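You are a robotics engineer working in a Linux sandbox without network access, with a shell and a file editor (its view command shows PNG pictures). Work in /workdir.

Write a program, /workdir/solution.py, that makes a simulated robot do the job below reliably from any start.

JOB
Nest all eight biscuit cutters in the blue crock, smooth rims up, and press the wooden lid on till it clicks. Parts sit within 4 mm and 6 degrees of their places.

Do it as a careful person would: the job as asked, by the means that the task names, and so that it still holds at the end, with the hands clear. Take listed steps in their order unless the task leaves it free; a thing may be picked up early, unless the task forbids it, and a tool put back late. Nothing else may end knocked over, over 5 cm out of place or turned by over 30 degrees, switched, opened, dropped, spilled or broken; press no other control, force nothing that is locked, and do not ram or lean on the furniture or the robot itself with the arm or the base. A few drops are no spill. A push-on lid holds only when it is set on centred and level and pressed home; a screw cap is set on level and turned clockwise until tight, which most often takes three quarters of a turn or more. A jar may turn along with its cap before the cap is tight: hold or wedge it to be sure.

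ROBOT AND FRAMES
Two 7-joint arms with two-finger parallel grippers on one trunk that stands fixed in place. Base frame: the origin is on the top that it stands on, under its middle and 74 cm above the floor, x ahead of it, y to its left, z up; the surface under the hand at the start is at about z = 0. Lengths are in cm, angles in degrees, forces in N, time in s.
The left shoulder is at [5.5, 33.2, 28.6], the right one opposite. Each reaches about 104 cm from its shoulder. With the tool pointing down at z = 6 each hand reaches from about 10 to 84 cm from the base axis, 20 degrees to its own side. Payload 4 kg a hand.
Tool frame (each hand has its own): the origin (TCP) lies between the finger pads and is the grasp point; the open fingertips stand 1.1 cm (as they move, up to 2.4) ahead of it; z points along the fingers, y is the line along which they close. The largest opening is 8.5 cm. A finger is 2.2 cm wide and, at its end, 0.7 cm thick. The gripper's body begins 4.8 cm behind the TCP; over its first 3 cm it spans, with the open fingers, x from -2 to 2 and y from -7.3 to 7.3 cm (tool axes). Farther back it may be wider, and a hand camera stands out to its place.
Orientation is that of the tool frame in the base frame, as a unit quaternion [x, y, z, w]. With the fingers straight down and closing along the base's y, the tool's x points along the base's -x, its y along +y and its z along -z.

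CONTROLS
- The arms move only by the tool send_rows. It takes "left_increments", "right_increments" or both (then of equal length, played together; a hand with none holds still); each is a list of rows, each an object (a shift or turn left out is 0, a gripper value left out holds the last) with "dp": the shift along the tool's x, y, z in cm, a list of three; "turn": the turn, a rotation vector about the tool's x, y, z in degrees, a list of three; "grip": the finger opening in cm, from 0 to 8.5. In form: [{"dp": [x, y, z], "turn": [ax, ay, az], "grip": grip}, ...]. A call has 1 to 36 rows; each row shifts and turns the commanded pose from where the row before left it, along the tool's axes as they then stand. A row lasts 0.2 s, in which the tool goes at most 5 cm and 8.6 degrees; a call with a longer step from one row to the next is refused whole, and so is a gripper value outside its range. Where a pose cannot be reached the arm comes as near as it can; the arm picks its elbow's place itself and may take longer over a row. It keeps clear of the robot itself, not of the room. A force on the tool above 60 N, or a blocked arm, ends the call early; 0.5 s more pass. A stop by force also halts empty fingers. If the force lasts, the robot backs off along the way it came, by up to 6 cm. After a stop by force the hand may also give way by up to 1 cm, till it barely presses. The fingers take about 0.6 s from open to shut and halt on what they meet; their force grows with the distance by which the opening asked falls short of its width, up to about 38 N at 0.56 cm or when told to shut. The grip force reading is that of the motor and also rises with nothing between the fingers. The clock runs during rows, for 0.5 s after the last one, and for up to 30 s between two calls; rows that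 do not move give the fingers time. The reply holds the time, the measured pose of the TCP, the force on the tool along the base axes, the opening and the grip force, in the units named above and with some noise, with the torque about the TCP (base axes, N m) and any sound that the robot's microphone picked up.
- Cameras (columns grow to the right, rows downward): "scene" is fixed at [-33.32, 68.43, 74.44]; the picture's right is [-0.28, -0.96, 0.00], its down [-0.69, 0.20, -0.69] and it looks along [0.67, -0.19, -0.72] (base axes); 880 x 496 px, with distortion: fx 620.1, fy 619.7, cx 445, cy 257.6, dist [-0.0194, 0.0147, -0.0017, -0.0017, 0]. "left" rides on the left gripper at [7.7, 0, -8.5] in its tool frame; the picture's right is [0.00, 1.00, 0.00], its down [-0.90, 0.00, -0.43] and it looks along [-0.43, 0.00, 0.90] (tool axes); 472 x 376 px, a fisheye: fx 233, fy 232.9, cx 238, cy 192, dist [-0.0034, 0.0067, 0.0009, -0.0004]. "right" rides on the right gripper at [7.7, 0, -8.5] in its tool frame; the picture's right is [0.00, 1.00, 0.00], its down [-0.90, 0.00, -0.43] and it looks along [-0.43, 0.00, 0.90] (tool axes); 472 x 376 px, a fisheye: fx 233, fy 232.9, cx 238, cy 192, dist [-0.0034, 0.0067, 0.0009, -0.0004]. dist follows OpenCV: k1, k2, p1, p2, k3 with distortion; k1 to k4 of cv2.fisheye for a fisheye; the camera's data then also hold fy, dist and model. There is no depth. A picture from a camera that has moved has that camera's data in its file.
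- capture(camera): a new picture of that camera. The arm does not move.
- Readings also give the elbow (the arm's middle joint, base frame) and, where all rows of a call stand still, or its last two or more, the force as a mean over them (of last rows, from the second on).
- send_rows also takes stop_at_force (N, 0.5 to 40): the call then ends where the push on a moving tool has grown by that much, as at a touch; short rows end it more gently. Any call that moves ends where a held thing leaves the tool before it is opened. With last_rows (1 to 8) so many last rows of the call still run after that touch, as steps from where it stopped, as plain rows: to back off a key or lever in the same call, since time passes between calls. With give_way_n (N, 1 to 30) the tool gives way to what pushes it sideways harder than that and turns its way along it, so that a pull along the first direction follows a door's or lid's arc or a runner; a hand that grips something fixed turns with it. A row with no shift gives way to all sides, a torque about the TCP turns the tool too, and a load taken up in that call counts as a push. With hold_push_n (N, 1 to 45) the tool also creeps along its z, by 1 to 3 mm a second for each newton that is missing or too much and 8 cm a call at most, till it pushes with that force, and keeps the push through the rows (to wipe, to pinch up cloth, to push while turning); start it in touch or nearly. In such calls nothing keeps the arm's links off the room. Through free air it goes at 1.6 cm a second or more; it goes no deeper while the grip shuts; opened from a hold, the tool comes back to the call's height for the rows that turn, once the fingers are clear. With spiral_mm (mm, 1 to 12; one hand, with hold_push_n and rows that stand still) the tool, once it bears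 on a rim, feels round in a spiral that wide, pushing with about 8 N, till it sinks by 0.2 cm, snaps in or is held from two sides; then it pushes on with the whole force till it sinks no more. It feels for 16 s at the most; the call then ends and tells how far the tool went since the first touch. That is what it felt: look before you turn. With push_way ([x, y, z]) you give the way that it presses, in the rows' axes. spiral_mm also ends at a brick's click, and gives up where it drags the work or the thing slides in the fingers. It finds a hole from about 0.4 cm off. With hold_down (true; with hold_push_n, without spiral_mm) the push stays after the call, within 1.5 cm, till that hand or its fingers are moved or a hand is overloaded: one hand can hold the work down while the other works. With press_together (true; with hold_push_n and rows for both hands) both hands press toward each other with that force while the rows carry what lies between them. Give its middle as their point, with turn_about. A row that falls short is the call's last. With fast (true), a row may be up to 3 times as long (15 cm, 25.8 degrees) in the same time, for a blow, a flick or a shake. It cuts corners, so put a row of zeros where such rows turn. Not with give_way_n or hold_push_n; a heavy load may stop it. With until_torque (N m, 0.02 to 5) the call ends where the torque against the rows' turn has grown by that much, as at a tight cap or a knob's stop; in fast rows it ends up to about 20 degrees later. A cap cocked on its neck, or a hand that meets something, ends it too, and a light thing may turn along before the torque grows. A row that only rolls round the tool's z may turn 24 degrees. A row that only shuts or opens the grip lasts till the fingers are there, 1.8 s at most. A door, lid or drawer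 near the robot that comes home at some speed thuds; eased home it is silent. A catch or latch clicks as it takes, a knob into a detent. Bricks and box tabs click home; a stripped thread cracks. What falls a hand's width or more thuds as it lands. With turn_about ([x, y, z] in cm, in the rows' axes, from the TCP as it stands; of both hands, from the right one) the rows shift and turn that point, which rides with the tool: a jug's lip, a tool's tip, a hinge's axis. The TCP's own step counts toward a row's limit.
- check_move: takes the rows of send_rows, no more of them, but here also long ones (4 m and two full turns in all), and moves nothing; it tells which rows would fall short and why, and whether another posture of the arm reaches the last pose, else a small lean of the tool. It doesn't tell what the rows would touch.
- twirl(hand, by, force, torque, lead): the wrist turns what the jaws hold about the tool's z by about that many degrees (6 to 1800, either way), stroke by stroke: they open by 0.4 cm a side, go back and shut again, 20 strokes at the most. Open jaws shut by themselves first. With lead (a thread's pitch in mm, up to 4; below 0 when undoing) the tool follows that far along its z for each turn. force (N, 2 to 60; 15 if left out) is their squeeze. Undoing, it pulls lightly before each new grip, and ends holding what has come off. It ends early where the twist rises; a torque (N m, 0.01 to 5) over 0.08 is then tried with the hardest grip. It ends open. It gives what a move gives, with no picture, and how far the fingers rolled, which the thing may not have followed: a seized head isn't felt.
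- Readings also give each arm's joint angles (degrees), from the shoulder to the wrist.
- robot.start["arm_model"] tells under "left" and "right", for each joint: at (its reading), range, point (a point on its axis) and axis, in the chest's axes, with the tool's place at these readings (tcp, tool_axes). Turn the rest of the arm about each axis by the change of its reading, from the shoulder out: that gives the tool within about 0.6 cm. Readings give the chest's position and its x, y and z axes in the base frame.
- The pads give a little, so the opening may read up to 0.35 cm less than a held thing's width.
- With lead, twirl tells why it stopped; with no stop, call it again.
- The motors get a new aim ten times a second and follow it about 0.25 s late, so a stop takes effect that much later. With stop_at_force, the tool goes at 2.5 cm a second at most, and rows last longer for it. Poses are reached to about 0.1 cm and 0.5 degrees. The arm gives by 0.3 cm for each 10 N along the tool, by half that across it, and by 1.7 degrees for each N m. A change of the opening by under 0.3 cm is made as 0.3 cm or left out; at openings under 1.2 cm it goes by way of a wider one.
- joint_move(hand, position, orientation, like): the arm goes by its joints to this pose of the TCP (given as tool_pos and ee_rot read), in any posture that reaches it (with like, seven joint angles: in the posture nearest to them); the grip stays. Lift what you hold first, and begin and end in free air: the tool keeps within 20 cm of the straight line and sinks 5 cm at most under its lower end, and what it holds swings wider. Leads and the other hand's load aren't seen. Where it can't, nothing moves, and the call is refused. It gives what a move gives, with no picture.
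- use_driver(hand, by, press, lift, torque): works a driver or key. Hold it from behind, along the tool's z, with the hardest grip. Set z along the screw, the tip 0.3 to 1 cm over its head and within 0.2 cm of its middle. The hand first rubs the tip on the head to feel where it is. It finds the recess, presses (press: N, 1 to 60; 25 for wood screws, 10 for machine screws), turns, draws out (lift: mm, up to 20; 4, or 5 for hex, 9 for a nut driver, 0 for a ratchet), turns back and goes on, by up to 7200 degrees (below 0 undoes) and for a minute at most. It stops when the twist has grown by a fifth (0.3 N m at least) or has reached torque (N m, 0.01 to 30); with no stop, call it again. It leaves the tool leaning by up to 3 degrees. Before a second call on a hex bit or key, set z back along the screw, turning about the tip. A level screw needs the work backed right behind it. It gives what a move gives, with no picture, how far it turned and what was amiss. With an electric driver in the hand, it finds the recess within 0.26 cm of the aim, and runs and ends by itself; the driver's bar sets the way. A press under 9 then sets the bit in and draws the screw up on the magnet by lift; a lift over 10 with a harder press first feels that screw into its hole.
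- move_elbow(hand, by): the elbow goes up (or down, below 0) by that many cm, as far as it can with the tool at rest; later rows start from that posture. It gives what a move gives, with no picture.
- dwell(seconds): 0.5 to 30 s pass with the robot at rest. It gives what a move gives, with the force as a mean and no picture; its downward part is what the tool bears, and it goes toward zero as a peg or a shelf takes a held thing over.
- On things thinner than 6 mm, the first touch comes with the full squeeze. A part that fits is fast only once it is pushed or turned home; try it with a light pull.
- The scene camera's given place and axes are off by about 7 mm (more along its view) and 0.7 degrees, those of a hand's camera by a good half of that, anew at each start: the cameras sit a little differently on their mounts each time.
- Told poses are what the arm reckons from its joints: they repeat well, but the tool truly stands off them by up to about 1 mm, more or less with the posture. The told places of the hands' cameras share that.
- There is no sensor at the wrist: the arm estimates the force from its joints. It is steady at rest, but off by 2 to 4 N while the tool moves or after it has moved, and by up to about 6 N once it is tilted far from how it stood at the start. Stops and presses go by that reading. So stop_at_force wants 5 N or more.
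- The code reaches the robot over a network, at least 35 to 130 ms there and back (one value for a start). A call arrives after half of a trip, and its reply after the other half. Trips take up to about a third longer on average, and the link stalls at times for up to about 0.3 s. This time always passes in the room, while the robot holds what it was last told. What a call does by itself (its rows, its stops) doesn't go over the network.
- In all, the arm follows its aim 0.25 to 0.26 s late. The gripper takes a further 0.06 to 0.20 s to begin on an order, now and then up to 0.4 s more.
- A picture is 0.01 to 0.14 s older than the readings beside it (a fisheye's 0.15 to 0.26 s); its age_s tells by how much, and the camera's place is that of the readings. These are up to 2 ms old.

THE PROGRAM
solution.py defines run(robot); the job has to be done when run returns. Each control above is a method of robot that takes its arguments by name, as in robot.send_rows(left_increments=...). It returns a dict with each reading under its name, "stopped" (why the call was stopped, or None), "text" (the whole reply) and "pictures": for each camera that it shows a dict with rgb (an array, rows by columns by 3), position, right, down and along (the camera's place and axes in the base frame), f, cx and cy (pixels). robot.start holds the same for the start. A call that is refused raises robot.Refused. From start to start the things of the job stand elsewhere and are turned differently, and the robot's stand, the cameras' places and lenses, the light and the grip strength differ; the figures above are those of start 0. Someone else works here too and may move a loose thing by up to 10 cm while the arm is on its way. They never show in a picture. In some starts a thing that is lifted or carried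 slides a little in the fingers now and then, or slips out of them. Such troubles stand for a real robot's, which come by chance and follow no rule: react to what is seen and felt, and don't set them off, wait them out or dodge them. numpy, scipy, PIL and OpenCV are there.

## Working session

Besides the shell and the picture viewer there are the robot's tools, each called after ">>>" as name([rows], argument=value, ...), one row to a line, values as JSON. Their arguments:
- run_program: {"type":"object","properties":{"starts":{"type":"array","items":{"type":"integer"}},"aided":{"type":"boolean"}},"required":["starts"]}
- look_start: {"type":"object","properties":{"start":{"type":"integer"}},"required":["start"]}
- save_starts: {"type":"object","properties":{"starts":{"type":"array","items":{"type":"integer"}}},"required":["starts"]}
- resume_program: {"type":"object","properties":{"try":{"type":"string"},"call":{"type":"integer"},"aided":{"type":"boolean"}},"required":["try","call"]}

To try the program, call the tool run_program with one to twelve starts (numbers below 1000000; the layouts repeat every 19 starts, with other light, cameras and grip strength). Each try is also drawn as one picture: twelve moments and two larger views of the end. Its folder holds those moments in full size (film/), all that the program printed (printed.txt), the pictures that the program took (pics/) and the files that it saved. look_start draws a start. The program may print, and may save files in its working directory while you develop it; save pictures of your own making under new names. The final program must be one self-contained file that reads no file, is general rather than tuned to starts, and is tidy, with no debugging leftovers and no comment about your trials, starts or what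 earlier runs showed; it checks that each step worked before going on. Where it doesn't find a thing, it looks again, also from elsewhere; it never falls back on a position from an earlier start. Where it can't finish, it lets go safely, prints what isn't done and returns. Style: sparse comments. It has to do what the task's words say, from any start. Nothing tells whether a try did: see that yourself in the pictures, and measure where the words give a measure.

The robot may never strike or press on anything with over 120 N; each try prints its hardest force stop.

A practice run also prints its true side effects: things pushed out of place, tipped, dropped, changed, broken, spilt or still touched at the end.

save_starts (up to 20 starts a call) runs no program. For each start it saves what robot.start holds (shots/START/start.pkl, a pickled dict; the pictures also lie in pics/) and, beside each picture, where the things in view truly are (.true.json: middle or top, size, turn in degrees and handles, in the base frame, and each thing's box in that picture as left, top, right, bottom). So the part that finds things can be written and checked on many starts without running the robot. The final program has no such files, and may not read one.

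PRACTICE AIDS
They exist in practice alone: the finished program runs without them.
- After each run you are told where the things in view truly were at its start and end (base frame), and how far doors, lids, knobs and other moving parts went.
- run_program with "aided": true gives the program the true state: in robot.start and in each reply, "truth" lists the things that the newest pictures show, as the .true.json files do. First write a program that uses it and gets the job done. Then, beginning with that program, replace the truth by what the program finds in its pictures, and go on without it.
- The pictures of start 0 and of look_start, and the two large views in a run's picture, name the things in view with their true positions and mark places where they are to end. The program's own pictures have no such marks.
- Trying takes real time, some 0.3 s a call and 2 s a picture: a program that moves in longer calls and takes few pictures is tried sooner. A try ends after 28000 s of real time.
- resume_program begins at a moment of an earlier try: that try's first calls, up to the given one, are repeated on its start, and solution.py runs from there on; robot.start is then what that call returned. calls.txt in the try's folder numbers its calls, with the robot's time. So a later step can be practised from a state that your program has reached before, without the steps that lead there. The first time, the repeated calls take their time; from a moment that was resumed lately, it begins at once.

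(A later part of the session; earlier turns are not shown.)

```bash
cd /workdir && cat src/d_arm.py src/e_job.py
```

```text
# ---------------------------------------------------------------- moving one arm

class Arm:
    def __init__(self, robot, side):
        self.robot, self.side = robot, side
        self.senses = np.array([SIGN[side], 1] * 3 + [SIGN[side]])
        self.sounds = ''
        self.read(robot.start)
        self.resync()

    def read(self, reply):
        """Takes in the readings. Returns why the call was stopped, or None."""
        self.position = np.array(reply[f'{self.side}_tool_pos'])
        self.axes = Rotation.from_quat(reply[f'{self.side}_ee_rot']).as_matrix()
        self.width = reply[f'{self.side}_width']
        self.joints = reply[f'{self.side}_joint angles'] * self.senses
        self.sounds += str(reply.get('heard', ''))
        return reply['stopped']

    def resync(self):
        """Takes the measured pose for the commanded one."""
        self.aim, self.aim_axes = self.position, self.axes
        yaw = np.degrees(np.arctan2(-self.axes[0, 1], self.axes[1, 1]))
        pitch = np.degrees(np.arctan2(self.axes[2, 0], -self.axes[2, 2]))
        self.pose = unwound(self.side, [*self.position, yaw, pitch], self.joints[6])

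    def limbs(self):
        axes, tcp, wrist, elbow = forward(self.side, self.joints)
        return [(shoulder(self.side), elbow, 6.5), (elbow, wrist, 6.5), (wrist, tcp - 7 * axes[:, 2], 10.0)]

    def swing(self, pose):
        """Goes to the pose by the joints, with the elbow up."""
        turn = Rotation.from_matrix(tool_axes(pose)).as_quat()
        try:
            stopped = self.read(self.robot.joint_move(hand=self.side, position=pose[:3].tolist(), orientation=turn.tolist(),
                                                      like=(posture(self.side, pose) * self.senses).tolist()))
        except self.robot.Refused:
            return self.move(pose)
        self.pose, self.aim, self.aim_axes = pose, pose[:3], tool_axes(pose)
        return self.settle(stopped)

    def move(self, *waypoints, speed=2.0, **options):
        """Goes straight through the waypoints, easing at each. Returns why it was stopped, or None."""
        poses, last = [], self.pose
        for goal in waypoints:
            change = goal - last
            count = int(np.ceil(max(np.linalg.norm(change[:3]) / speed, np.hypot(*change[3:]) / 6, 0.1))) + 2
            steps = np.minimum(np.minimum(np.arange(count) + 1, count - np.arange(count)), 3)
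            poses += list(last + np.outer(steps.cumsum() / steps.sum(), change))
            last = goal
        for first in range(0, len(poses), 36):
            rows = []
            for pose in poses[first:first + 36]:
                axes = tool_axes(pose)
                turn = Rotation.from_matrix(self.aim_axes.T @ axes).as_rotvec(degrees=True)
                rows.append({'dp': ((pose[:3] - self.aim) @ self.aim_axes).tolist(), 'turn': turn.tolist()})
                self.pose, self.aim, self.aim_axes = pose, pose[:3], axes
            stopped = self.settle(self.send(rows, **options))
            if stopped:
                return stopped
        return None

    def settle(self, stopped):
        if stopped or np.linalg.norm(self.position - self.aim) > 0.4:
            self.resync()
        return stopped

    def send(self, rows, **options):
        return self.read(self.robot.send_rows(**{f'{self.side}_increments': rows}, **options))

    def grip(self, width):
        self.send([{'grip': float(min(width, MAX_OPENING))}])

    def picture(self):
        self.read(self.robot.dwell(seconds=0.5))
        return self.robot.capture(camera=self.side)['pictures'][self.side]


# ---------------------------------------------------------------- the job

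YAWS, PITCHES = lattice(np.arange(0, 360, 7.5), np.arange(-50, 51, 10.0)).reshape(-1, 2).T
PARKED = {'left': [40, 33, 66, 180, 33], 'right': [30, -25, 38, 200, 0]}
IN_VIEW = [7, 0, 5.5]
SEATED_LID = 3.6
GIRTH = {**{name: 2 * r for name, r in CUTTERS.items()}, 'lid': 2 * KNOB_RADIUS}


@dataclass
class Hold:
    """A thing in the fingers: its anchor in the tool frame, and the tool's pitch at which it is upright."""
    name: str
    anchor: np.ndarray
    pitch: float

    @property
    def axis(self):
        return tool_axes(np.array([0, 0, 0, 0, self.pitch]))[2]

    def balls(self):
        corners = [self.anchor + r * ring(self.axis, 12) + z * self.axis for r, z in PROFILES[self.name][:2]]
        return np.vstack([hand_balls(GIRTH[self.name]), np.pad(np.vstack(corners), ((0, 0), (0, 1)))])


def planned_anchor(name, pitch):
    """Where the anchor lies in the tool frame when the fingertips take the top of the thing."""
    sin, cos = np.sin(np.radians(pitch)), np.cos(np.radians(pitch))
    depth = (1.4 if name in CUTTERS else 1.9) - 0.9 * abs(sin)
    below_top = HEIGHT[name] - ANCHOR_HEIGHT[name]
    return np.stack([-below_top * sin, 0 * sin, fingertip(GIRTH[name]) - depth / cos + below_top * cos], -1)


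def viewpoint(side, point, poses):
    """Poses beside these from which the camera sees the point past the fingers."""
    looks = pose_at(side, point, IN_VIEW, poses[..., 3], poses[..., 4])
    looks[..., 2] = np.maximum(looks[..., 2], poses[..., 2] + 3.5)
    return looks


def approach(side, point, poses):
    """The stages of the way down to these poses."""
    return [viewpoint(side, point, poses), raised(poses, 3.5), raised(poses, 1.5), poses]


def nest_poses(side, name, centre, anchor, yaw, pitch):
    """Poses that hold the lid on the crock, or a cutter as deep in it as the fingertips allow."""
    poses = pose_at(side, np.array([*centre[:2], SEATED_LID + ANCHOR_HEIGHT['lid']]), anchor, yaw, pitch)
    if name in CUTTERS:
        lean = np.radians(poses[..., 4])
        poses[..., 2] = CROCK_HEIGHT + 0.25 + fingertip(GIRTH[name]) * np.cos(lean) + 1.1 * abs(np.sin(lean))
    return poses


class Job:
    def __init__(self, robot):
        self.arms = {side: Arm(robot, side) for side in SIGN}
        self.arm, self.hold = None, None
        self.nested, self.closed = [], False
        self.scene_camera = np.array(robot.start['pictures']['scene']['position'])
        self.scene = Scene()
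        for side in SIGN:
            self.scene.chart(side, self.scene.study(side, robot.start['pictures'][side], RADIUS)[0])

    # ------------------------------------------------------------ getting about

    def room(self, alone=False):
        camera = [(self.scene_camera, self.scene_camera, 5.0)]
        return self.scene.room({side: camera + ([] if alone else arm.limbs()) for side, arm in self.arms.items()})

    def balls(self, arm):
        return self.hold.balls() if self.hold and arm is self.arm else hand_balls(arm.width)

    def check(self, stopped):
        if self.hold and abs(self.arm.width - GIRTH[self.hold.name]) > 0.6:
            name, self.hold = self.hold.name, None
            raise Trouble(f'{name} slipped out of the fingers')
        if stopped:
            raise Trouble(stopped)

    def travel(self, goal, arm=None):
        arm = arm or self.arm
        for pose in self.room().route(arm.side, arm.joints, arm.pose, goal, self.balls(arm)):
            self.check(arm.swing(pose))

    def use(self, side):
        """Gives the table to this arm, with the other one out of its way."""
        if self.arm is self.arms[side]:
            return
        other = self.arms[OTHER[side]]
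        other.grip(3.0)
        self.travel(unwound(other.side, PARKED[other.side]), other)
        self.arm = self.arms[side]
        if side not in self.scene.calibrated:
            self.survey()

    # ------------------------------------------------------------ looking

    def look(self):
        loose = [name for name in RADIUS if name not in self.nested and not (self.hold and name == self.hold.name)]
        view, found = self.scene.study(self.arm.side, self.arm.picture(), loose)
        self.scene.chart(self.arm.side, view)
        self.check(None)
        return view, found

    def look_over(self, point, height, roll=None):
        """Takes a picture with the camera as nearly over the point as the arm can bring it."""
        arm = self.arm
        rolls = np.arange(-135, 136, 45) if roll is None else [roll]
        dx, dy, dz, rolls = lattice(np.arange(-30, 31, 5), np.arange(-30, 31, 5), [0, 6], rolls).reshape(-1, 4).T
        poses = np.stack([point[0] + dx, point[1] + dy, height + dz, 0 * dx, 0 * dx], 1)
        poses[:, 3] = posture(arm.side, poses)[:, 6] - rolls
        cost = 4 * apart(poses[:, :3] + 5 * tool_axes(poses)[..., 0], point) + 4 * dz + 0.05 * abs(rolls - arm.joints[6])
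        cost += self.room().strain(arm.side, [poses], self.balls(arm))
        if not np.isfinite(cost.min()):
            raise Trouble('no place to look from')
        self.travel(poses[cost.argmin()])
        return self.look()

    def survey(self):
        """Looks the table over from several sides, which also shows how the camera sits on the hand."""
        side, views = self.arm.side, []
        self.arm.grip(MAX_OPENING)
        places = [self.scene.place(name)[:2] for name in self.scene.latest] or [np.array([38, 20])]
        middle, turn = np.mean(places, 0), 1 if self.arm.joints[6] > 0 else -1
        for shift, height, roll in (((-6, 7), 17, 120), ((7, 3), 22, 0), ((-2, -8), 17, -120), ((4, 8), 15, -50), ((0, 0), 24, 60)):
            views.append(self.look_over(middle + shift, height, roll * turn)[0])
            if len(views) >= 3:
                self.scene.calibrate(side)
            if side in self.scene.calibrated:
                break
        for view in views:
            self.scene.chart(side, view)

    def search(self, name):
        """Looks for a thing where it was last seen, then all over the table."""
        last = self.scene.place(name)
        far, left = self.scene.walls
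        spots = lattice(np.linspace(18, far - 16, 3), np.linspace(left - 52, left - 10, 3)).reshape(-1, 2)
        spots = list(spots[np.argsort(apart(spots, self.arm.position if last is None else last))])
        for spot in ([] if last is None else [last]) + spots:
            if name in self.look_over(spot, 20)[1]:
                return
        self.scene.latest.pop(name, None)
        raise Trouble(f'{name} is not to be seen')

    def hole(self, view):
        """The innermost rim in the crock, as the view shows it."""
        centre = self.scene.place('crock')
        if not self.nested:
            return centre
        fit = self.in_nest(view, self.nested[-1])
        if fit is None:
            raise Trouble(f'{self.nested.pop()} is no longer in the crock')
        return fit.anchor

    def in_nest(self, view, name):
        level = CROCK_FLOOR + ANCHOR_HEIGHT[name]
        fit = view.fit(name, np.array([*self.scene.place('crock')[:2], level]), spread=0.6, nested=True)
        if fit.score < 0.3 or fit.cover < 0.55 or abs(fit.anchor[2] - level) > 1.2:
            return None
        return Fit(view.at_height(fit.anchor, level), UP, fit.score, fit.cover)

    # ------------------------------------------------------------ planning

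    def grasps(self, side, name, place, room):
        poses = pose_at(side, place, planned_anchor(name, PITCHES), YAWS, PITCHES)
        return poses, room.strain(side, approach(side, place, poses), hand_balls(min(GIRTH[name] + 1.3, MAX_OPENING)), [name])

    def nestings(self, side, name, anchor, pitches, room):
        crock = self.scene.place('crock')
        poses = nest_poses(side, name, crock, anchor, YAWS, pitches)
        balls = hand_balls(min(GIRTH[name] + 0.8, MAX_OPENING))
        return poses, room.strain(side, approach(side, crock, poses), balls, [name, 'crock'])

    def onward_cost(self, side, name, room):
        """For each stance of a grasp, the cost of taking the thing straight into the crock."""
        poses, strain = self.nestings(side, name, planned_anchor(name, PITCHES), PITCHES, room)
        strain = strain + 1000 * (abs(PITCHES + 5) > 36) + abs(PITCHES) * (0.3 if name in CUTTERS else 2)
        return np.where(PITCHES[:, None] == PITCHES, strain + 0.05 * abs(poses[:, None, 3] - poses[:, 3]), np.inf).min(1)

    def plan(self, name):
        """The best grasp: its cost, arm and pose, and whether the thing can go straight into the crock."""
        room, options = self.room(alone=True), []
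        for side, arm in self.arms.items():
            poses, cost = self.grasps(side, name, self.scene.place(name), room)
            onward = self.onward_cost(side, name, room)
            cost = cost + abs(PITCHES) + np.minimum(onward, 200)
            if arm is self.arm:
                cost += 0.05 * abs(poses[:, 3] - arm.pose[3])
            elif self.arm or side == 'left':
                cost += 40 if side in self.scene.calibrated else 70
            best = cost.argmin()
            options.append((cost[best], side, poses[best], onward[best] < 200))
        cost, side, pose, direct = min(options, key=lambda option: option[0])
        if not np.isfinite(cost):
            raise Trouble(f'neither hand can get at {name}')
        return side, pose, direct

    # ------------------------------------------------------------ handling

    def pick(self, name):
        """Takes the thing up. Returns whether it can go straight into the crock."""
        for _ in range(6):
            for needed in ('crock', name):
                if self.scene.place(needed) is None:
                    self.use(self.arm.side if self.arm else 'right')
                    self.search(needed)
            side, grasp, direct = self.plan(name)
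            if self.arm is not self.arms[side]:
                self.use(side)
                continue
            arm, before = self.arm, self.scene.place(name)
            arm.grip(GIRTH[name] + 1.3)
            self.travel(viewpoint(side, before, grasp))
            if name not in self.look()[1]:
                self.search(name)
                continue
            place = self.scene.place(name)
            stages = approach(side, place, pose_at(side, place, planned_anchor(name, grasp[4]), *grasp[3:])[None])
            if apart(place, before) < 1.0 and np.isfinite(self.room().strain(side, stages, hand_balls(arm.width), [name])):
                break
        else:
            raise Trouble(f'no steady grasp of {name}')
        above, grasp = stages[1][0], stages[3][0]
        self.scene.touched.add(name)
        self.check(arm.move(above, raised(grasp, HEIGHT[name] - 1.0)))
        self.check(arm.move(grasp + np.pad(arm.aim - arm.position, (0, 2)) * [1, 1, 0, 0, 0], speed=0.5, stop_at_force=8))
        arm.grip(0)
        if abs(arm.width - GIRTH[name]) > 0.35:
            raise Trouble(f'the fingers missed {name}')
        self.hold = Hold(name, (place - arm.position) @ arm.axes, grasp[4])
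        self.scene.latest.pop(name)
        self.note('grasp', self.look()[0])
        self.check(arm.move(raised(arm.pose, 3.0), speed=1.5) or arm.move(raised(arm.pose, 2.5)))
        return direct

    def note(self, tag, view):
        pass

    def held_fit(self, view, hinge=False):
        arm, hold = self.arm, self.hold
        return view.fit(hold.name, arm.position + arm.axes @ hold.anchor, arm.axes @ hold.axis, 0.8, arm.axes[:, 1] if hinge else None)

    def line_up(self):
        """Brings the held thing over the crock. Returns the pose to lower it to and the pose to look from."""
        arm, hold = self.arm, self.hold
        for _ in range(4):
            poses, strain = self.nestings(arm.side, hold.name, hold.anchor, np.full(len(YAWS), hold.pitch), self.room())
            cost = strain + 0.05 * abs(poses[:, 3] - arm.pose[3])
            if not np.isfinite(cost.min()):
                raise Trouble(f'no way into the crock with {hold.name}')
            yaw, before = poses[cost.argmin(), 3], self.scene.place('crock')
            lookout = viewpoint(arm.side, before, poses[cost.argmin()])
            self.travel(lookout)
            view, found = self.look()
            if 'crock' not in found:
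                self.search('crock')
            elif apart(self.scene.place('crock'), before) < 1.0:
                break
        else:
            raise Trouble('the crock does not stay put')
        self.note('look', view)
        centre = self.scene.place('crock')
        if hold.name in CUTTERS:
            hole = self.hole(view)
            centre = hole + (centre - hole) * min(0.5, 0.04 / (apart(centre, hole) + 1e-6))
        goal = nest_poses(arm.side, hold.name, centre, hold.anchor, yaw, hold.pitch)
        self.scene.touched.add('crock')
        self.check(arm.move(raised(goal, 3.5), raised(goal, 2.1 if hold.name in CUTTERS else 1.5)))
        foot = arm.position + arm.axes @ (hold.anchor - ANCHOR_HEIGHT[hold.name] * hold.axis)
        goal[:2] += centre[:2] - foot[:2]
        self.check(arm.move(np.array([*goal[:2], arm.pose[2] - 0.35, *goal[3:]]), speed=0.5))
        return goal, lookout

    def let_go(self):
        name, self.hold = self.hold.name, None
        self.arm.grip(GIRTH[name] + 0.8)
        self.check(self.arm.move(raised(self.arm.pose, 1.5), raised(self.arm.pose, 3.5), speed=1.0))

    def nest(self):
        arm, name = self.arm, self.hold.name
        goal, lookout = self.line_up()
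        stopped = arm.move(goal, speed=0.4, stop_at_force=6)
        self.check(None)
        if stopped and arm.position[2] > goal[2] + 0.5:
            raise Trouble(f'{name} met a rim')
        self.let_go()
        self.check(arm.move(lookout))
        view, found = self.look()
        if self.in_nest(view, name) is None:
            raise Trouble(f'{name} is not seen in its place')
        self.scene.latest.pop(name, None)
        self.nested.append(name)

    def close(self):
        arm = self.arm
        goal, lookout = self.line_up()
        arm.sounds = ''
        arm.move(raised(goal, -1.0), speed=0.3, stop_at_force=6)
        self.check(None)
        for force in (20, 30, 40):
            if 'snap' not in arm.sounds and 'click' not in arm.sounds:
                arm.send([{}] * 5, hold_push_n=force, push_way=(-UP @ arm.axes).tolist())
                arm.resync()
        if 'snap' not in arm.sounds and 'click' not in arm.sounds:
            raise Trouble('the lid did not click')
        self.let_go()
        self.closed = True

    def set_down(self):
        """Stands the held thing on a free spot from which it can go straight into the crock."""
        arm, hold, room = self.arm, self.hold, self.room(alone=True)
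        spots = lattice(np.arange(15, room.far_wall - 10, 3), np.arange(-15, room.left_wall - 8, 3), [ANCHOR_HEIGHT[hold.name]]).reshape(-1, 3)
        gaps = np.min([apart(spots, np.array(c)) - c[2] for c in room.cylinders.values()], 0) - RADIUS[hold.name]
        spots = spots[(gaps > 2.5) & (room.clutter_height(spots[:, None] + 6 * ring(UP, 8)).max(1) == 0)]
        spots = spots[np.argsort(apart(spots, self.scene.place('crock')) + 0.3 * apart(spots, arm.position))]
        onward, options = {side: self.onward_cost(side, hold.name, room) for side in SIGN}, []
        for spot in spots:
            poses = pose_at(arm.side, spot, hold.anchor, YAWS[PITCHES == 0], hold.pitch)
            balls = hand_balls(min(GIRTH[hold.name] + 0.8, MAX_OPENING))
            cost = self.room().strain(arm.side, [poses, raised(poses, 5.5)], balls) + 0.05 * abs(poses[:, 3] - arm.pose[3])
            if np.isfinite(cost.min()):
                again = min((self.grasps(side, hold.name, spot, room)[1] + abs(PITCHES) + onward[side]).min()
                            + 40 * (side != arm.side) for side in SIGN)
                options.append((cost.min() + again + 2 * len(options), poses[cost.argmin()]))
                if options[-1][0] < 40 or len(options) > 25:
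                    break
        if not options:
            raise Trouble(f'no free spot for {hold.name}')
        goal = min(options, key=lambda option: option[0])[1]
        self.travel(raised(goal, 5.5))
        self.check(arm.move(raised(goal, 1.0)))
        arm.move(raised(goal, -0.1), speed=0.3, stop_at_force=6)
        self.check(None)
        self.let_go()
        self.look_over(goal, 14)

    def back_off(self):
        """After a trouble: lifts the hand clear, and puts down what it holds."""
        arm = self.arm
        if arm is None:
            return
        if not self.hold and arm.position[2] < 8:
            arm.grip(arm.width + 0.8)
        if arm.position[2] < 9:
            self.check(arm.move(raised(arm.pose, 9.5 - arm.position[2]), speed=1.0))
        if self.hold:
            self.set_down()

    def step(self):
        name = next((name for name in CUTTERS if name not in self.nested), 'lid')
        if not self.pick(name):
            self.set_down()
        elif name == 'lid':
            self.close()
        else:
            self.nest()

    def work(self):
        troubled = False
        for _ in range(30):
            try:
                if troubled:
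                    self.back_off()
                troubled = False
                if self.closed:
                    break
                self.step()
            except Trouble as trouble:
                print('Trouble:', trouble)
                troubled = True
        if self.arm:
            self.arm.move(raised(self.arm.pose, 8))


def run(robot):
    Job(robot).work()
```

```bash
cd /workdir && cat dev_log.py mk.sh tl.py layouts.py vlib.py; ls runs runs/007_start24 runs/007_start24/film
```

```text
import pickle,time,sys,traceback
np.set_printoptions(precision=2,suppress=True,linewidth=220)
def _key(n): return 'crock' if 'crock' in n else 'lid' if 'wooden lid' in n else n.split()[0] if 'cutter' in n else n
class Rec:
    def __init__(s,robot):
        s.r=robot; s.start=robot.start; s.Refused=robot.Refused; s.log=[('start',{},robot.start)]; s.truth={}; s.upd(robot.start); s.t=time.process_time()
    def upd(s,res):
        for t in res.get('truth',[]): s.truth[_key(t['name'])]=t
    def __getattr__(s,name):
        f=getattr(s.r,name)
        def g(**kw):
            fr=sys._getframe(1); st=[]
            while fr and fr.f_code.co_name!='work':
                st.append(fr.f_code.co_name); fr=fr.f_back
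            tag='/'.join(x for x in st[::-1] if x not in('step','send','picture','g','wrapped'))
            cpu=time.process_time()-s.t
            try: res=f(**kw)
            except s.Refused as e:
                print('REFUSED',name,tag,e); raise
            s.upd(res); s.log.append((name+':'+tag,kw,res)); s.t=time.process_time()
            a=JOB.arms[kw.get('hand') or kw.get('camera') or ('left' if 'left_increments' in kw else 'right' if 'right_increments' in kw else JOB.arm.side)]
            if name not in('capture','dwell'):
                h=a.side; p=np.array(res[h+'_tool_pos']); R=Rotation.from_quat(res[h+'_ee_rot']).as_matrix()
                print(f'{len(s.log)-1:3d} {res["clock"]:6.1f} {h[0]} {tag:28s}',p,'ph %.0f'%np.degrees(np.arctan2(R[2,0],-R[2,2])),np.array(res[h+'_joint angles']).round().astype(int),'w',res[h+'_width'],'F',res[h+'_wrist_force'],res.get('heard',''),res['stopped'] or '','cpu %.1f'%cpu if cpu>2 else '')
            return res
        return g
    def save(s): pickle.dump(s.log,open('log.pkl','wb'))
def tr(n):
    t=REC.truth.get(n)
    return None if t is None else np.array(t['centre'])
_study=Scene.study
def wrapped(self,side,picture,names):
    view,found=_study(self,side,picture,names)
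    print('      see',len(REC.log)-1,self.mounts[side],self.walls,' '.join(f'{n}{(self.place(n)-tr(n))[:2] if tr(n) is not None else self.place(n)[:2].round(1)}' for n in found))
    return view,found
Scene.study=wrapped
def _note(self,tag,view):
    a,h=self.arm,self.hold; out=[]
    for hinge in(False,True):
        f=self.held_fit(view,hinge); ax=f.axis@a.axes
        out.append(f'{(f.anchor-a.position)@a.axes-h.anchor} {np.degrees(np.arctan2(ax[0],-ax[2]))-h.pitch:.1f} s{f.score:.2f}')
    t=tr(h.name)
    print('      HELD',tag,h.name,h.anchor,*out,'true',None if t is None else (t+[0,0,ANCHOR_HEIGHT[h.name]-HEIGHT[h.name]/2]-a.position)@a.axes-h.anchor,REC.truth.get(h.name,{}).get('tilt'))
Job.note=_note
_in=Job.in_nest
def _in_nest(self,view,name):
    f=_in(self,view,name); c=self.scene.place('crock'); g=view.fit(name,np.array([*c[:2],4.12]),spread=0.6,nested=True)
    print('      NEST',name,f is not None,(view.at_height(g.anchor,4.12)-c)[:2],'z %.2f s %.2f c %.2f'%(g.anchor[2],g.score,g.cover),'true',None if tr(name) is None else tr(name)-tr('crock'))
    return f
Job.in_nest=_in_nest
def run(robot):
    global REC,JOB
    REC=Rec(robot)
    try:
        JOB=Job(REC); JOB.work()
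    finally: REC.save()
#!/bin/sh
cd /workdir
cat src/a_head.py src/b_plan.py src/c_see.py src/d_arm.py src/e_job.py $1 > solution.py && python3 -c "import solution"
import pickle,sys,time
exec(open('src/a_head.py').read()+open('src/c_see.py').read())
from vlib import grid,save
np.set_printoptions(precision=2,suppress=True,linewidth=200)
def key(n): return 'crock' if 'crock' in n else 'lid' if 'wooden lid' in n else n.split()[0] if 'cutter' in n else None
def caps(run):
    log=pickle.load(open(f'runs/{run}/log.pkl','rb')); out=[]; last=log[0][2]
    for i,(n,k,r) in enumerate(log):
        if 'right_tool_pos' in r: last=r
        if n.startswith('capture'):
            side=list(r['pictures'])[0]
            T={key(t['name']):np.array(t['centre'])+[0,0,ANCHOR_HEIGHT[key(t['name'])]-HEIGHT[key(t['name'])]/2] for t in r.get('truth',[]) if key(t['name'])}
            out.append(dict(i=i,tag=n[8:],side=side,pic=r['pictures'][side],T=T,last=last,truth=r.get('truth')))
    return out
def overlay(v,name,a,ax=UP,size=480,gamma=0.7,like=False):
    c=v.project(a); half=int((RADIUS[name]+1.5)*233/np.linalg.norm(a-v.position)*1.25); k=size/2/half
    M=np.float32([[k,0,size/2-k*c[0]],[0,k,size/2-k*c[1]]])
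    src=v.rgb if not like else np.dstack([v.like[name]*255]*3)
    im=cv2.warpAffine((255*np.clip(src/255,0,1)**gamma).astype(np.uint8),M,(size,size),flags=cv2.INTER_CUBIC)
    o=ring(ax,48)
    for radius,near,far,roundness,sense in [e[:5] for e in EDGES[name]]:
        p=a+radius*o; p=p+np.where(dot(o,v.position-p)>0,near,far)[:,None]*ax
        e=v.project(p+roundness*sense*unit(np.cross(p-v.position,np.cross(ax,o))))
        for q in e@M[:,:2].T+M[:,2]: cv2.circle(im,(int(q[0]),int(q[1])),1,(255,255,255) if name!='white' and not like else (255,0,0),-1)
    return im
import json,pickle,numpy as np
def layout(s):
    T={}
    for c in ['scene','left','right']:
        for t in json.load(open(f'/workdir/shots/{s}/pics/000_{c}.true.json'))['things']: T.setdefault(t['name'],t)
    out={}
    for n,t in T.items():
        k=n.split()[0]
        if 'cutter' in n: out[k]=np.array(t['centre'][:2])
        if 'crock' in n: out['crock']=np.array(t['centre'][:2])
        if 'wooden lid' in n: out['lid']=np.array(t['centre'][:2])
    g=[t for n,t in T.items() if 'holder' in n or 'gable' in n][0]
    out['kit']=np.array([40.5 if s else 35.5,g['centre'][1]])
    return out
def start(s): return pickle.load(open(f'/workdir/shots/{s}/start.pkl','rb'))
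import numpy as np, cv2, json, pickle
def load(path):
    p=json.load(open(path+'.json'))
    for k in('position','right','down','along','dist'): p[k]=np.array(p[k],float)
    p['rgb']=cv2.imread(path+'.png')[:,:,::-1].copy(); return p
def project(p,P):
    R=np.array([p['right'],p['down'],p['along']]); q=(np.asarray(P,float)-p['position'])@R.T
    x,y,z=q[...,0],q[...,1],q[...,2]; k=p['dist']
    if p['model']=='fisheye':
        r=np.hypot(x,y)+1e-12; t=np.arctan2(r,z); t2=t*t
        s=t*(1+t2*(k[0]+t2*(k[1]+t2*(k[2]+t2*k[3]))))/r; u,v=x*s,y*s
    else:
        x,y=x/z,y/z; r2=x*x+y*y; s=1+r2*(k[0]+r2*(k[1]+r2*k[4]))
        u=x*s+2*k[2]*x*y+k[3]*(r2+2*x*x); v=y*s+k[2]*(r2+2*y*y)+2*k[3]*x*y
    return np.stack([p['f']*u+p['cx'],p['fy']*v+p['cy']],-1)
def rect(p,c,z,half,res):
    g=np.arange(-half,half,res); X,Y=np.meshgrid(g,g,indexing='ij')
    uv=project(p,np.stack([X+c[0],Y+c[1],X*0+z],-1)).astype(np.float32)
    return cv2.remap(p['rgb'],uv[...,0],uv[...,1],cv2.INTER_CUBIC)
def grid(ims,n):
    ims=list(ims)
    while len(ims)%n: ims.append(ims[0]*0)
    return np.vstack([np.hstack(ims[i:i+n]) for i in range(0,len(ims),n)])
def save(name,im): cv2.imwrite(name,np.ascontiguousarray(im[:,:,::-1]))
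runs:
002_start1
003_start1
004_start1
005_start5
006_start5
007_start2
007_start24

runs/007_start24:
calls.txt
film
film.png
log.pkl
pics
printed.txt
solution.py

runs/007_start24/film:
00_0s.png
01_29s.png
02_49s.png
03_83s.png
04_103s.png
05_125s.png
06_148s.png
07_176s.png
08_208s.png
09_261s.png
10_306s.png
11_353s.png
```

View /workdir/runs/007_start24/film.png

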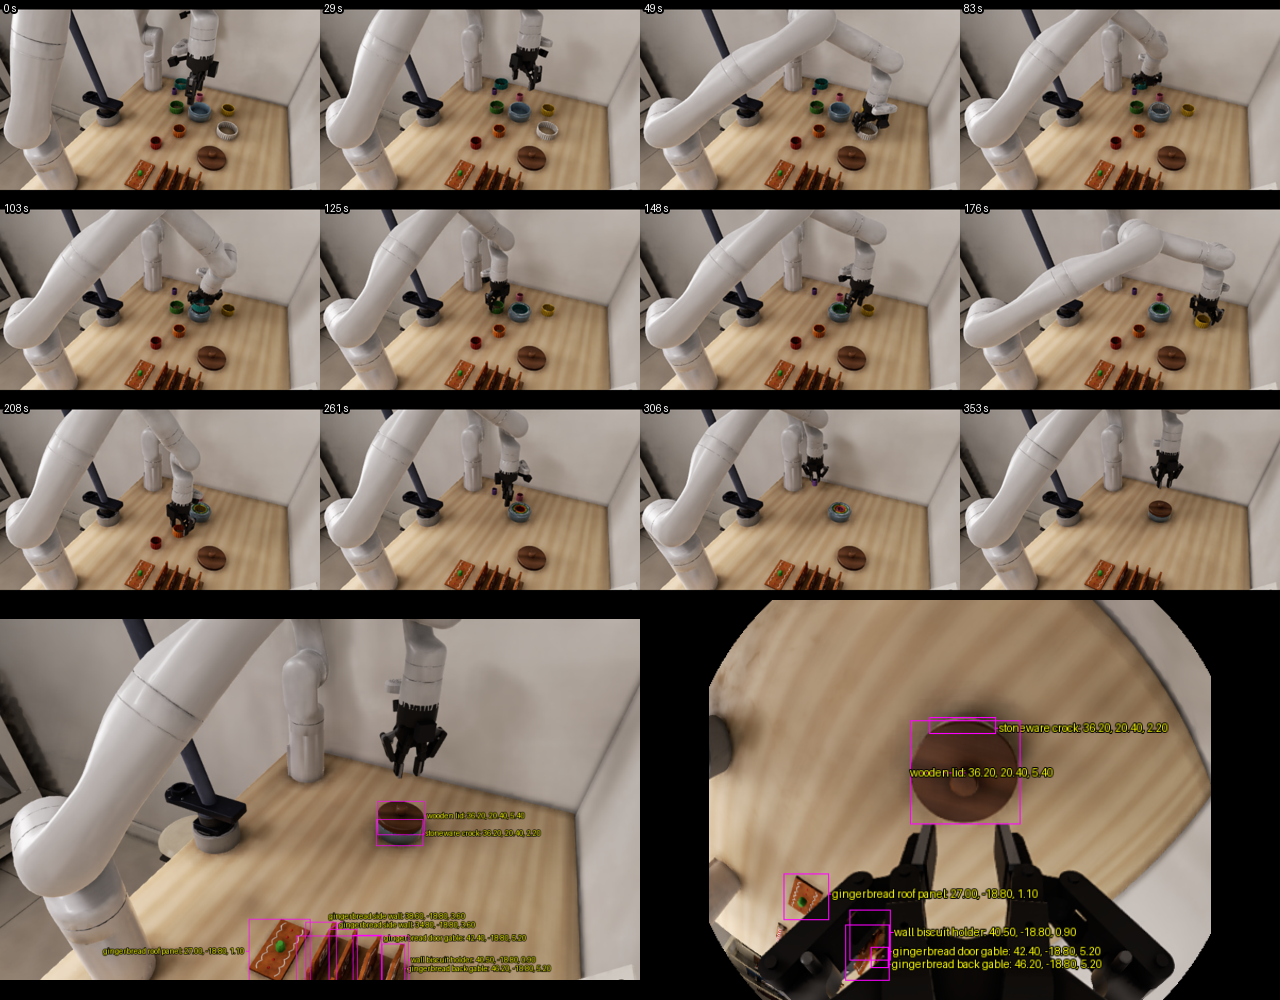

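```bash
cd /workdir && head -c 14000 runs/007_start24/printed.txt
```

```text
      see 0 [0. 0. 0. 0. 0. 0.] [55. 38.] crock[-0.21  0.54] purple[0.25 0.09] yellow[-0.33  0.37] red[0.27 1.04] green[0.2  0.48] lid[-0.14  0.9 ] pink[0.08 0.19] orange[0.09 0.74]
      see 0 [0. 0. 0. 0. 0. 0.] [71.25 44.  ] white[-0.66 -0.1 ] crock[-0.34 -0.25] purple[ 0.07 -0.75] yellow[-0.76 -0.61] red[0.03 0.2 ] green[ 0.04 -0.35] lid[-0.63  0.29] pink[-0.25 -0.6 ] orange[-0.14  0.  ]
  1    3.2 l pick/use/grip                [27.35 36.92 28.99] ph 0 [ -92  -25  -52  118  -20   78 -133] w 3.01 F [0.1, 0.1, -0.2]   
  2    8.4 l pick/use/travel/swing        [35.38 30.79 53.31] ph -8 [  -1   -4   -3   69   -3  108 -164] w 3.01 F [0.4, 0.1, -1.1]   
  3   17.4 l pick/use/travel/swing        [39.97 33.01 66.  ] ph 33 [  1  -8   1  54   0 101   0] w 3.01 F [0.4, -0.3, -2.6]   
  4   18.2 r pick/use/survey/grip         [37.65  1.01 24.76] ph 0 [ 47  24   0  87   0  69 133] w 8.51 F [0.1, -0.3, 0.1]   
  5   20.5 r pick/use/survey/look_over/travel/swing [33.8  22.96 16.97] ph 0 [ 64  50   1  55  -1  75 120] w 8.51 F [1.3, -2.0, -0.5]   
      see 7 [0. 0. 0. 0. 0. 0.] [71.25 44.  ] white[-0.94  0.68] crock[-0.52  0.43] purple[ 0.24 -0.29] yellow[-0.98 -0.02] pink[-0.23 -0.21] red[0.14 1.37] green[0.08 0.16] lid[-0.83  1.24] teal[ 0.21 -0.58] orange[-0.17  0.9 ]
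  8   29.1 r pick/use/survey/look_over/travel/swing [36.86 13.95 22.04] ph 0 [57 38  1 68 -1 74  1] w 8.51 F [-0.3, -0.2, -1.4]   
      see 10 [0. 0. 0. 0. 0. 0.] [71.25 44.  ] white[0.05 0.06] crock[ 0.22 -0.21] purple[ 1.07 -0.8 ] yellow[-0.02 -0.37] pink[ 0.48 -0.57] red[0.89 0.81] green[ 0.81 -0.17] lid[0.13 0.62] teal[ 0.99 -0.98] orange[0.61 0.43]
 11   37.5 r pick/use/survey/look_over/travel/swing [27.79 12.94 16.98] ph 0 [  65   34    1   86    0   60 -120] w 8.51 F [0.9, 0.0, -0.2]   
      see 13 [0. 0. 0. 0. 0. 0.] [71.75 44.  ] white[-0.86 -0.44] crock[-0.33 -0.67] purple[ 0.45 -1.53] yellow[-1.01 -1.2 ] red[0.19 0.23] green[ 0.2  -0.75] teal[ 0.59 -1.96] orange[-0.05 -0.06]
 14   40.5 r pick/grip                    [27.8  12.94 16.98] ph 0 [  65   34    1   86    0   60 -120] w 8.51 F [1.0, 0.2, -0.1]   
 15   42.9 r pick/travel/swing            [45.83 19.59  8.6 ] ph -0 [  53   60    1   50   -1   71 -105] w 8.51 F [0.1, -1.0, 1.0]   
      see 17 [-0.    0.3  -0.92 -0.34 -0.47  0.21] [73.85 45.6 ] orange[ 0.16 -0.06] white[ 0.1  -0.14] crock[-0.03 -0.04] yellow[ 0.08 -0.14]
 18   47.2 r pick/move                    [50.06 13.99  5.14] ph -0 [ 47  59   1  57  -1  64 -99] w 8.51 F [0.9, -0.5, 0.6]   
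 19   49.2 r pick/move                    [50.16 14.09  2.99] ph -0 [ 47  61   1  57  -2  62 -99] w 8.51 F [2.1, 0.3, 1.2]   
 20   50.8 r pick/grip                    [50.17 14.1   3.01] ph -0 [ 47  61   1  57  -2  62 -99] w 8.26 F [2.1, -0.1, 1.5]   
      see 22 [-0.    0.3  -0.92 -0.34 -0.47  0.21] [73.85 45.6 ] 
      HELD grasp white [-0.01  0.08 -0.11] [ 0.01 -0.03 -0.11] -0.0 s0.54 [-0.02 -0.04 -0.04] 1.2 s0.56 true [-0.17 -0.    0.  ] 0
 23   53.6 r pick/move                    [50.17 14.15  6.  ] ph -0 [ 47  59   2  56  -2  65 -99] w 8.26 F [0.6, 0.9, -1.4]   
 24   54.9 r pick/move                    [50.12 14.11  8.53] ph -0 [ 47  57   2  55  -2  68 -99] w 8.26 F [0.2, 0.1, -1.2]   
 25   56.9 r nest/line_up/travel/swing    [31.86 25.85  9.32] ph -0 [  67   56    1   55   -1   68 -118] w 8.26 F [1.3, -1.2, -0.3]   
      see 27 [-0.01  0.29 -0.9  -0.36 -0.47  0.22] [73.85 45.6 ] purple[-0.09 -0.  ] yellow[ 0.12 -0.07] green[ 0.02 -0.09] crock[-0.01  0.03]
      HELD look white [-0.01  0.08 -0.11] [ 0.01 -0.06 -0.06] -0.0 s0.59 [ 0.01 -0.07 -0.05] 0.4 s0.59 true [-0.1  -0.05 -0.01] 0
 28   61.3 r nest/line_up/move            [36.32 20.38  7.86] ph -0 [  61   53    1   65   -1   62 -112] w 8.26 F [1.1, -0.8, 1.1]   
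 29   62.4 r nest/line_up/move            [36.21 20.35  7.56] ph -0 [  61   53    1   66   -1   61 -112] w 8.26 F [1.1, -0.5, 0.7]   
 30   64.3 r nest/move                    [36.21 20.35  5.8 ] ph -0 [  61   55    1   66   -1   59 -112] w 8.26 F [-0.2, -1.2, 0.9]   
 31   65.6 r nest/let_go/grip             [36.21 20.34  5.79] ph -0 [  61   55    1   66   -1   59 -112] w 8.51 F [-0.2, -1.2, 1.0]   
 32   67.7 r nest/let_go/move             [36.24 20.37  9.32] ph -0 [  61   52    1   65   -1   63 -112] w 8.51 F [0.5, -0.6, -0.1]   
 33   69.5 r nest/move                    [31.93 25.84  9.31] ph 0 [  67   56    2   55   -2   68 -117] w 8.51 F [1.4, -1.7, -0.2]   
      see 35 [-0.    0.29 -0.9  -0.36 -0.48  0.23] [73.85 45.6 ] crock[-0.02  0.04] purple[ 0.08 -0.02] yellow[ 0.1  -0.07] green[ 0.04 -0.07] pink[ 0.18 -0.09]
      NEST white True [-0.   -0.01] z 4.08 s 0.78 c 1.00 true [-0.1  0.1  0.4]
 36   72.4 r pick/grip                    [31.91 25.81  9.32] ph -0 [  67   56    2   55   -2   68 -117] w 8.51 F [1.6, -1.9, -0.9]   
 37   83.3 r pick/travel/swing            [24.26 32.7   6.98] ph 30 [ 63  54  -1  75 -39  40  84] w 8.51 F [4.0, -0.5, 0.5]   
      see 39 [-0.    0.33 -0.94 -0.31 -0.48  0.26] [73.85 45.6 ] teal[0.13 0.08] purple[ 0.05 -0.  ]
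 40   87.8 r pick/move                    [19.83 40.33  5.72] ph 30 [ 72  61   3  61 -38  44  74] w 8.51 F [3.8, 0.2, 1.9]   
 41   89.8 r pick/move                    [19.8  40.34  3.51] ph 30 [ 71  63   2  61 -38  42  75] w 8.51 F [3.2, 0.8, 2.0]   
 42   91.4 r pick/grip                    [19.81 40.31  3.54] ph 30 [ 71  63   2  61 -38  42  75] w 7.39 F [3.4, 0.4, 2.4]   
      see 44 [-0.    0.33 -0.94 -0.31 -0.48  0.26] [73.85 46.1 ] 
      HELD grasp teal [-0.05  0.02  0.45] [ 0.02  0.03 -0.17] -0.0 s0.51 [ 0.02  0.03 -0.17] 0.0 s0.51 true [ 0.   -0.16  0.  ] 0
 45   94.6 r pick/move                    [19.89 40.32  6.63] ph 30 [ 71  60   3  60 -36  45  73] w 7.39 F [3.1, 0.4, -1.4]   
 46   96.0 r pick/move                    [19.88 40.31  9.06] ph 30 [ 71  58   3  60 -36  47  71] w 7.39 F [3.3, 0.3, -0.7]   
 47   98.7 r nest/line_up/travel/swing    [40.57 12.67  9.99] ph 30 [ 37  46   0  87 -39  51 109] w 7.39 F [3.3, 1.1, 0.8]   
      see 49 [-0.03  0.34 -0.94 -0.3  -0.45  0.26] [73.85 74.1 ] crock[0.05 0.07] yellow[0.23 0.06] red[ 0.01 -0.11] green[ 0.03 -0.01] pink[ 0.19 -0.01] orange[ 0.05 -0.01]
      HELD look teal [-0.05  0.02  0.45] [-0.02  0.01 -0.16] -0.0 s0.57 [-0.02  0.01 -0.16] 0.1 s0.57 true [-0.03 -0.11  0.01] 0
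      NEST white True [-0.06  0.06] z 4.15 s 0.79 c 1.00 true [-0.1  0.1  0.4]
 50  103.1 r nest/line_up/move            [36.26 20.28  8.52] ph 30 [ 46  49   0  83 -40  47 102] w 7.39 F [4.3, -0.5, 3.0]   
 51  104.2 r nest/line_up/move            [36.31 20.26  8.18] ph 30 [ 46  49  -1  83 -40  47 102] w 7.39 F [3.0, 0.9, 1.5]   
 52  106.2 r nest/move                    [36.31 20.24  6.46] ph 30 [ 45  51  -2  83 -41  45 103] w 7.39 F [1.8, 0.4, 1.9]   
 53  107.1 r nest/let_go/grip             [36.3  20.24  6.46] ph 30 [ 45  51  -2  83 -41  45 103] w 8.32 F [1.9, 0.6, 2.1]   
 54  109.5 r nest/let_go/move             [36.39 20.18  9.97] ph 30 [ 46  48  -1  82 -39  48 100] w 8.32 F [2.9, -0.1, -0.7]   
 55  111.4 r nest/move                    [40.6  12.71 10.01] ph 30 [ 37  46  -1  87 -39  51 109] w 8.32 F [2.9, 1.2, 0.1]   
      see 57 [-0.04  0.35 -0.94 -0.29 -0.44  0.26] [73.85 74.1 ] crock[0.06 0.05] yellow[0.23 0.05] red[-0.06 -0.09] green[ 0.04 -0.01] pink[0.21 0.01] orange[ 0.02 -0.03]
      NEST teal True [-0.02 -0.11] z 4.17 s 0.69 c 1.00 true [-0.1 -0.1  0.4]
 58  114.6 r pick/grip                    [40.59 12.74  9.98] ph 30 [ 37  46   0  87 -39  51 109] w 8.0 F [2.8, 1.4, 0.3]   
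 59  117.4 r pick/travel/swing            [31.62 17.02  8.62] ph 0 [61 46 -2 79  2 55 94] w 8.0 F [0.5, -0.9, 0.0]   
      see 61 [-0.04  0.33 -0.93 -0.31 -0.43  0.26] [73.85 74.1 ] orange[ 0.05 -0.16] pink[0.23 0.09] green[ 0.08 -0.05] crock[ 0.04 -0.04]
 62  121.6 r pick/move                    [25.17 19.65  5.67] ph 0 [68 49 -3 80  2 51 86] w 8.0 F [1.4, -0.5, -0.3]   
 63  123.5 r pick/move                    [25.22 19.7   3.47] ph 0 [68 51 -3 81  3 48 86] w 8.0 F [0.8, -1.1, 0.8]   
 64  125.2 r pick/grip                    [25.22 19.7   3.48] ph 0 [68 51 -3 81  3 48 86] w 6.66 F [1.0, -1.0, 0.9]   
      see 66 [-0.05  0.32 -0.91 -0.32 -0.43  0.27] [73.85 74.1 ] purple[0.12 0.08]
      HELD grasp green [ 0.01 -0.06  0.36] [ 0.02  0.04 -0.12] -0.0 s0.50 [ 0.01  0.04 -0.08] 1.0 s0.51 true [0.1  0.02 0.  ] 0
 67  128.2 r pick/move                    [25.17 19.66  6.53] ph 0 [69 48 -2 80  2 52 86] w 6.66 F [0.7, -0.9, -1.4]   
 68  129.6 r pick/move                    [25.19 19.65  8.97] ph 0 [68 46 -2 79  2 55 86] w 6.66 F [0.4, -0.7, -1.3]   
 69  130.9 r nest/line_up/travel/swing    [31.12 20.6  10.05] ph 4 [63 49  1 70 -6 61 92] w 6.66 F [-0.5, -0.2, 0.1]   
 70  132.3 r nest/line_up/travel/swing    [42.68 17.62  9.81] ph 0 [ 54  54   1  60  -1  66 104] w 6.66 F [0.8, 0.6, 0.5]   
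      see 72 [-0.04  0.31 -0.92 -0.34 -0.44  0.27] [73.85 74.1 ] orange[ 0.09 -0.12] pink[0.25 0.03] yellow[ 0.17 -0.01] crock[0.1 0. ]
      HELD look green [ 0.01 -0.06  0.36] [-0.    0.08 -0.11] -0.0 s0.59 [ 0.    0.08 -0.1 ] 0.4 s0.59 true [ 0.09  0.05 -0.04] 0
      NEST teal True [-0.04 -0.15] z 4.23 s 0.65 c 1.00 true [-0.1 -0.1  0.4]
 73  136.2 r nest/line_up/move            [36.3  20.24  8.47] ph 0 [60 53  0 65  0 62 97] w 6.66 F [1.1, 0.6, 0.8]   
 74  137.3 r nest/line_up/move            [36.29 20.24  8.09] ph 0 [60 53  0 65  0 62 97] w 6.66 F [1.3, -0.8, 0.3]   
 75  139.3 r nest/move                    [36.31 20.24  6.35] ph 0 [60 54  0 66  0 60 97] w 6.66 F [1.4, -0.7, 1.0]   
 76  140.2 r nest/let_go/grip             [36.31 20.24  6.35] ph 0 [60 54  0 66  0 60 97] w 7.42 F [1.4, -0.9, 1.0]   
 77  142.5 r nest/let_go/move             [36.32 20.22  9.92] ph 0 [60 52  0 64  0 64 97] w 7.42 F [0.2, -0.6, -1.2]   
 78  144.3 r nest/move                    [42.68 17.53  9.82] ph 0 [ 53  54  -1  60   1  66 103] w 7.42 F [0.1, 1.2, -0.2]   
      see 80 [-0.04  0.3  -0.92 -0.36 -0.44  0.28] [73.85 74.1 ] orange[ 0.08 -0.13] pink[ 0.29 -0.  ] yellow[ 0.22 -0.03] crock[ 0.12 -0.  ]
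      NEST green True [-0.01 -0.1 ] z 4.19 s 0.60 c 1.00 true [0.  0.  0.4]
 81  147.5 r pick/grip                    [42.65 17.55  9.82] ph 0 [ 53  54  -1  60   1  66 103] w 7.17 F [0.0, 1.3, 0.0]   
 82  151.2 r pick/travel/swing            [48.04 20.13  7.3 ] ph 10 [48 57  0 59 -8 57 45] w 7.17 F [1.7, -0.1, 0.2]   
      see 84 [-0.04  0.3  -0.92 -0.36 -0.44  0.28] [73.85 74.1 ] pink[0.18 0.02] yellow[ 0.14 -0.06] crock[-0.06  0.  ]
 85  155.2 r pick/move                    [47.91 27.82  6.04] ph 10 [53 68  1 36 -8 68 40] w 7.17 F [1.2, 0.2, -0.1]   
 86  157.1 r pick/move                    [47.94 27.84  3.87] ph 10 [53 70  1 37 -8 66 40] w 7.17 F [1.1, -0.1, 1.1]   
 87  158.5 r pick/grip                    [47.95 27.85  3.89] ph 10 [53 70  1 37 -8 66 40] w 0.0 F [1.1, 0.0, 1.0]   
Trouble: the fingers missed yellow
 88  159.9 r back_off/grip                [47.95 27.85  3.89] ph 10 [53 70  1 37 -8 66 40] w 0.8 F [1.1, 0.0, 1.1]   
 89  162.1 r back_off/move                [47.96 27.83  9.52] ph 10 [53 66  1 33 -7 72 39] w 0.8 F [0.9, 0.5, -0.4]   
 90  163.6 r pick/grip                    [47.96 27.83  9.48] ph 10 [53 66  1 33 -7 72 39] w 7.2 F [1.0, 0.4, -0.3]   
 91  165.4 r pick/travel/swing            [47.97 20.07  7.44] ph 10 [48 57 -1 59 -7 57 45] w 7.2 F [1.6, -0.2, -1.0]   
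      see 93 [-0.05  0.3  -0.92 -0.36 -0.44  0.28] [74.1 74.1] pink[0.2 0. ] yellow[ 0.13 -0.13] crock[-0.07  0.05]
 94  168.2 r pick/grip                    [47.95 20.11  7.35] ph 10 [48 57 -1 59 -7 57 45] w 7.2 F [1.6, 0.3, -0.2]   
 95  170.0 r pick/travel/swing            [52.38 15.47  7.36] ph 10 [44 55 -1 63 -4 53 26] w 7.2 F [1.0, 2.0, -0.1]   
      see 97 [-0.04  0.3  -0.92 -0.36 -0.45  0.28] [74.1 74.1] crock[-0.1   0.06] yellow[ 0.08 -0.08]
 98  174.0 r pick/move                    [55.24 22.69  6.01] ph 10 [47 68  0 37 -4 66 22] w 7.2 F [0.3, -0.4, -0.2]   
 99  175.9 r pick/move                    [55.24 22.72  3.86] ph 10 [47 69  0 38 -4 64 22] w 7.2 F [2.1, -0.3, 0.9]   
100  177.6 r pick/grip                    [55.23 22.71  3.84] ph 10 [47 69  0 38 -4 64 22] w 5.79 F [2.1, 0.2, 0.4]   
      see 102 [-0.04  0.3  -0.92 -0.36 -0.45  0.28] [74.1 74.1] 
      HELD grasp yellow [-0.01  0.01  0.73] [-0.01  0.01 -0.06] 0.0 s0.50 [-0.    0.   -0.08] 1.1 s0.50 true [ 0.04 -0.1   0.01] 0
103  180.5 r pick/move                    [55.25 22.71  6.89] ph 10 [47 67  0 36 -4 67 22] w 5.79 F [1.4, -0.4, -1.7]   
104  181.9 r pick/move                    [55.21 22.72  9.4 ] ph 10 [47 66  0 35 -4 70 22] w 5.79 F [0.6, 0.1, -1.8]   
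105  185.4 r nest/line_up/travel/swing    [33.1  13.12 10.32] ph 10 [58 37 -1 96 -2 37 11] w 5.79 F [1.7, 0.8, -0.5]   
      see 107 [-0.04  0.3  -0.92 -0.36 -0.45  0.27] [74.1 74.1] lid[ 0.17 -0.13] purple[0.14 0.  ] orange[ 0.08 -0.06] crock[0.09 0.  ]
      HELD look yellow [-0.01  0.01  0.73] [ 0.03  0.05 -0.14] -0.0 s0.53 [ 0.03  0.05 -0.12] 1.1 s0.53 true [-0.08 -0.14  0.02] 0
      NEST green True [ 0.05 -0.06] z 4.14 s 0.53 c 0.98 true [0.  0.  0.4]
108  189.3 r nest/line_up/move            [36.24 20.13  8.79] ph 10 [59 46  0 80 -2 44  9] w 5.79 F [1.1, 0.5, 0.5]   
109  190.4 r nest/line_up/move            [36.26 20.15  8.48] ph 10 [59 46  0 80 -2 44  9] w 5.79 F [1.0, -1.0, 0.3]   
110  192.3 r nest/move                    [36.28 20.21  6.73] ph 10 [59 48  0 81 -2 42  9] w 5.79 F [1.3, -0.4, 0.7]   
111  193.3 r nest/let_go/grip             [36.28 20.22  6.74] ph 10 [59 48  0 81 -2 42  9] w 6.72 F [1.2, -0.6, 0.7]   
112  195.4 r nest/let_go/move             [36.26 20.19 10.22] ph 10 [59 45  0 79 -1 46  9] w 6.72 F [1.0, -1.2, -1.9]   
113  197.3 r nest/move                    [33.05 13.07 10.25] ph 10 [58 37 -1 97 -1 37 10] w 6.72 F [1.2, 0.7, 0.2]   
      see 115 [-0.03  0.31 -0.92 -0.35 -0.46  0.27] [74.1 74.1] lid[ 0.15 -0.1 ] purple[ 0.19 -0.05] orange[ 0.01 -0.06] crock[ 0.11 -0.01]
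      NEST yellow True [ 0.08 -0.01] z 4.12 s 0.74 c 1.00 true [0.  0.  0.4]
116  200.3 r pic
```

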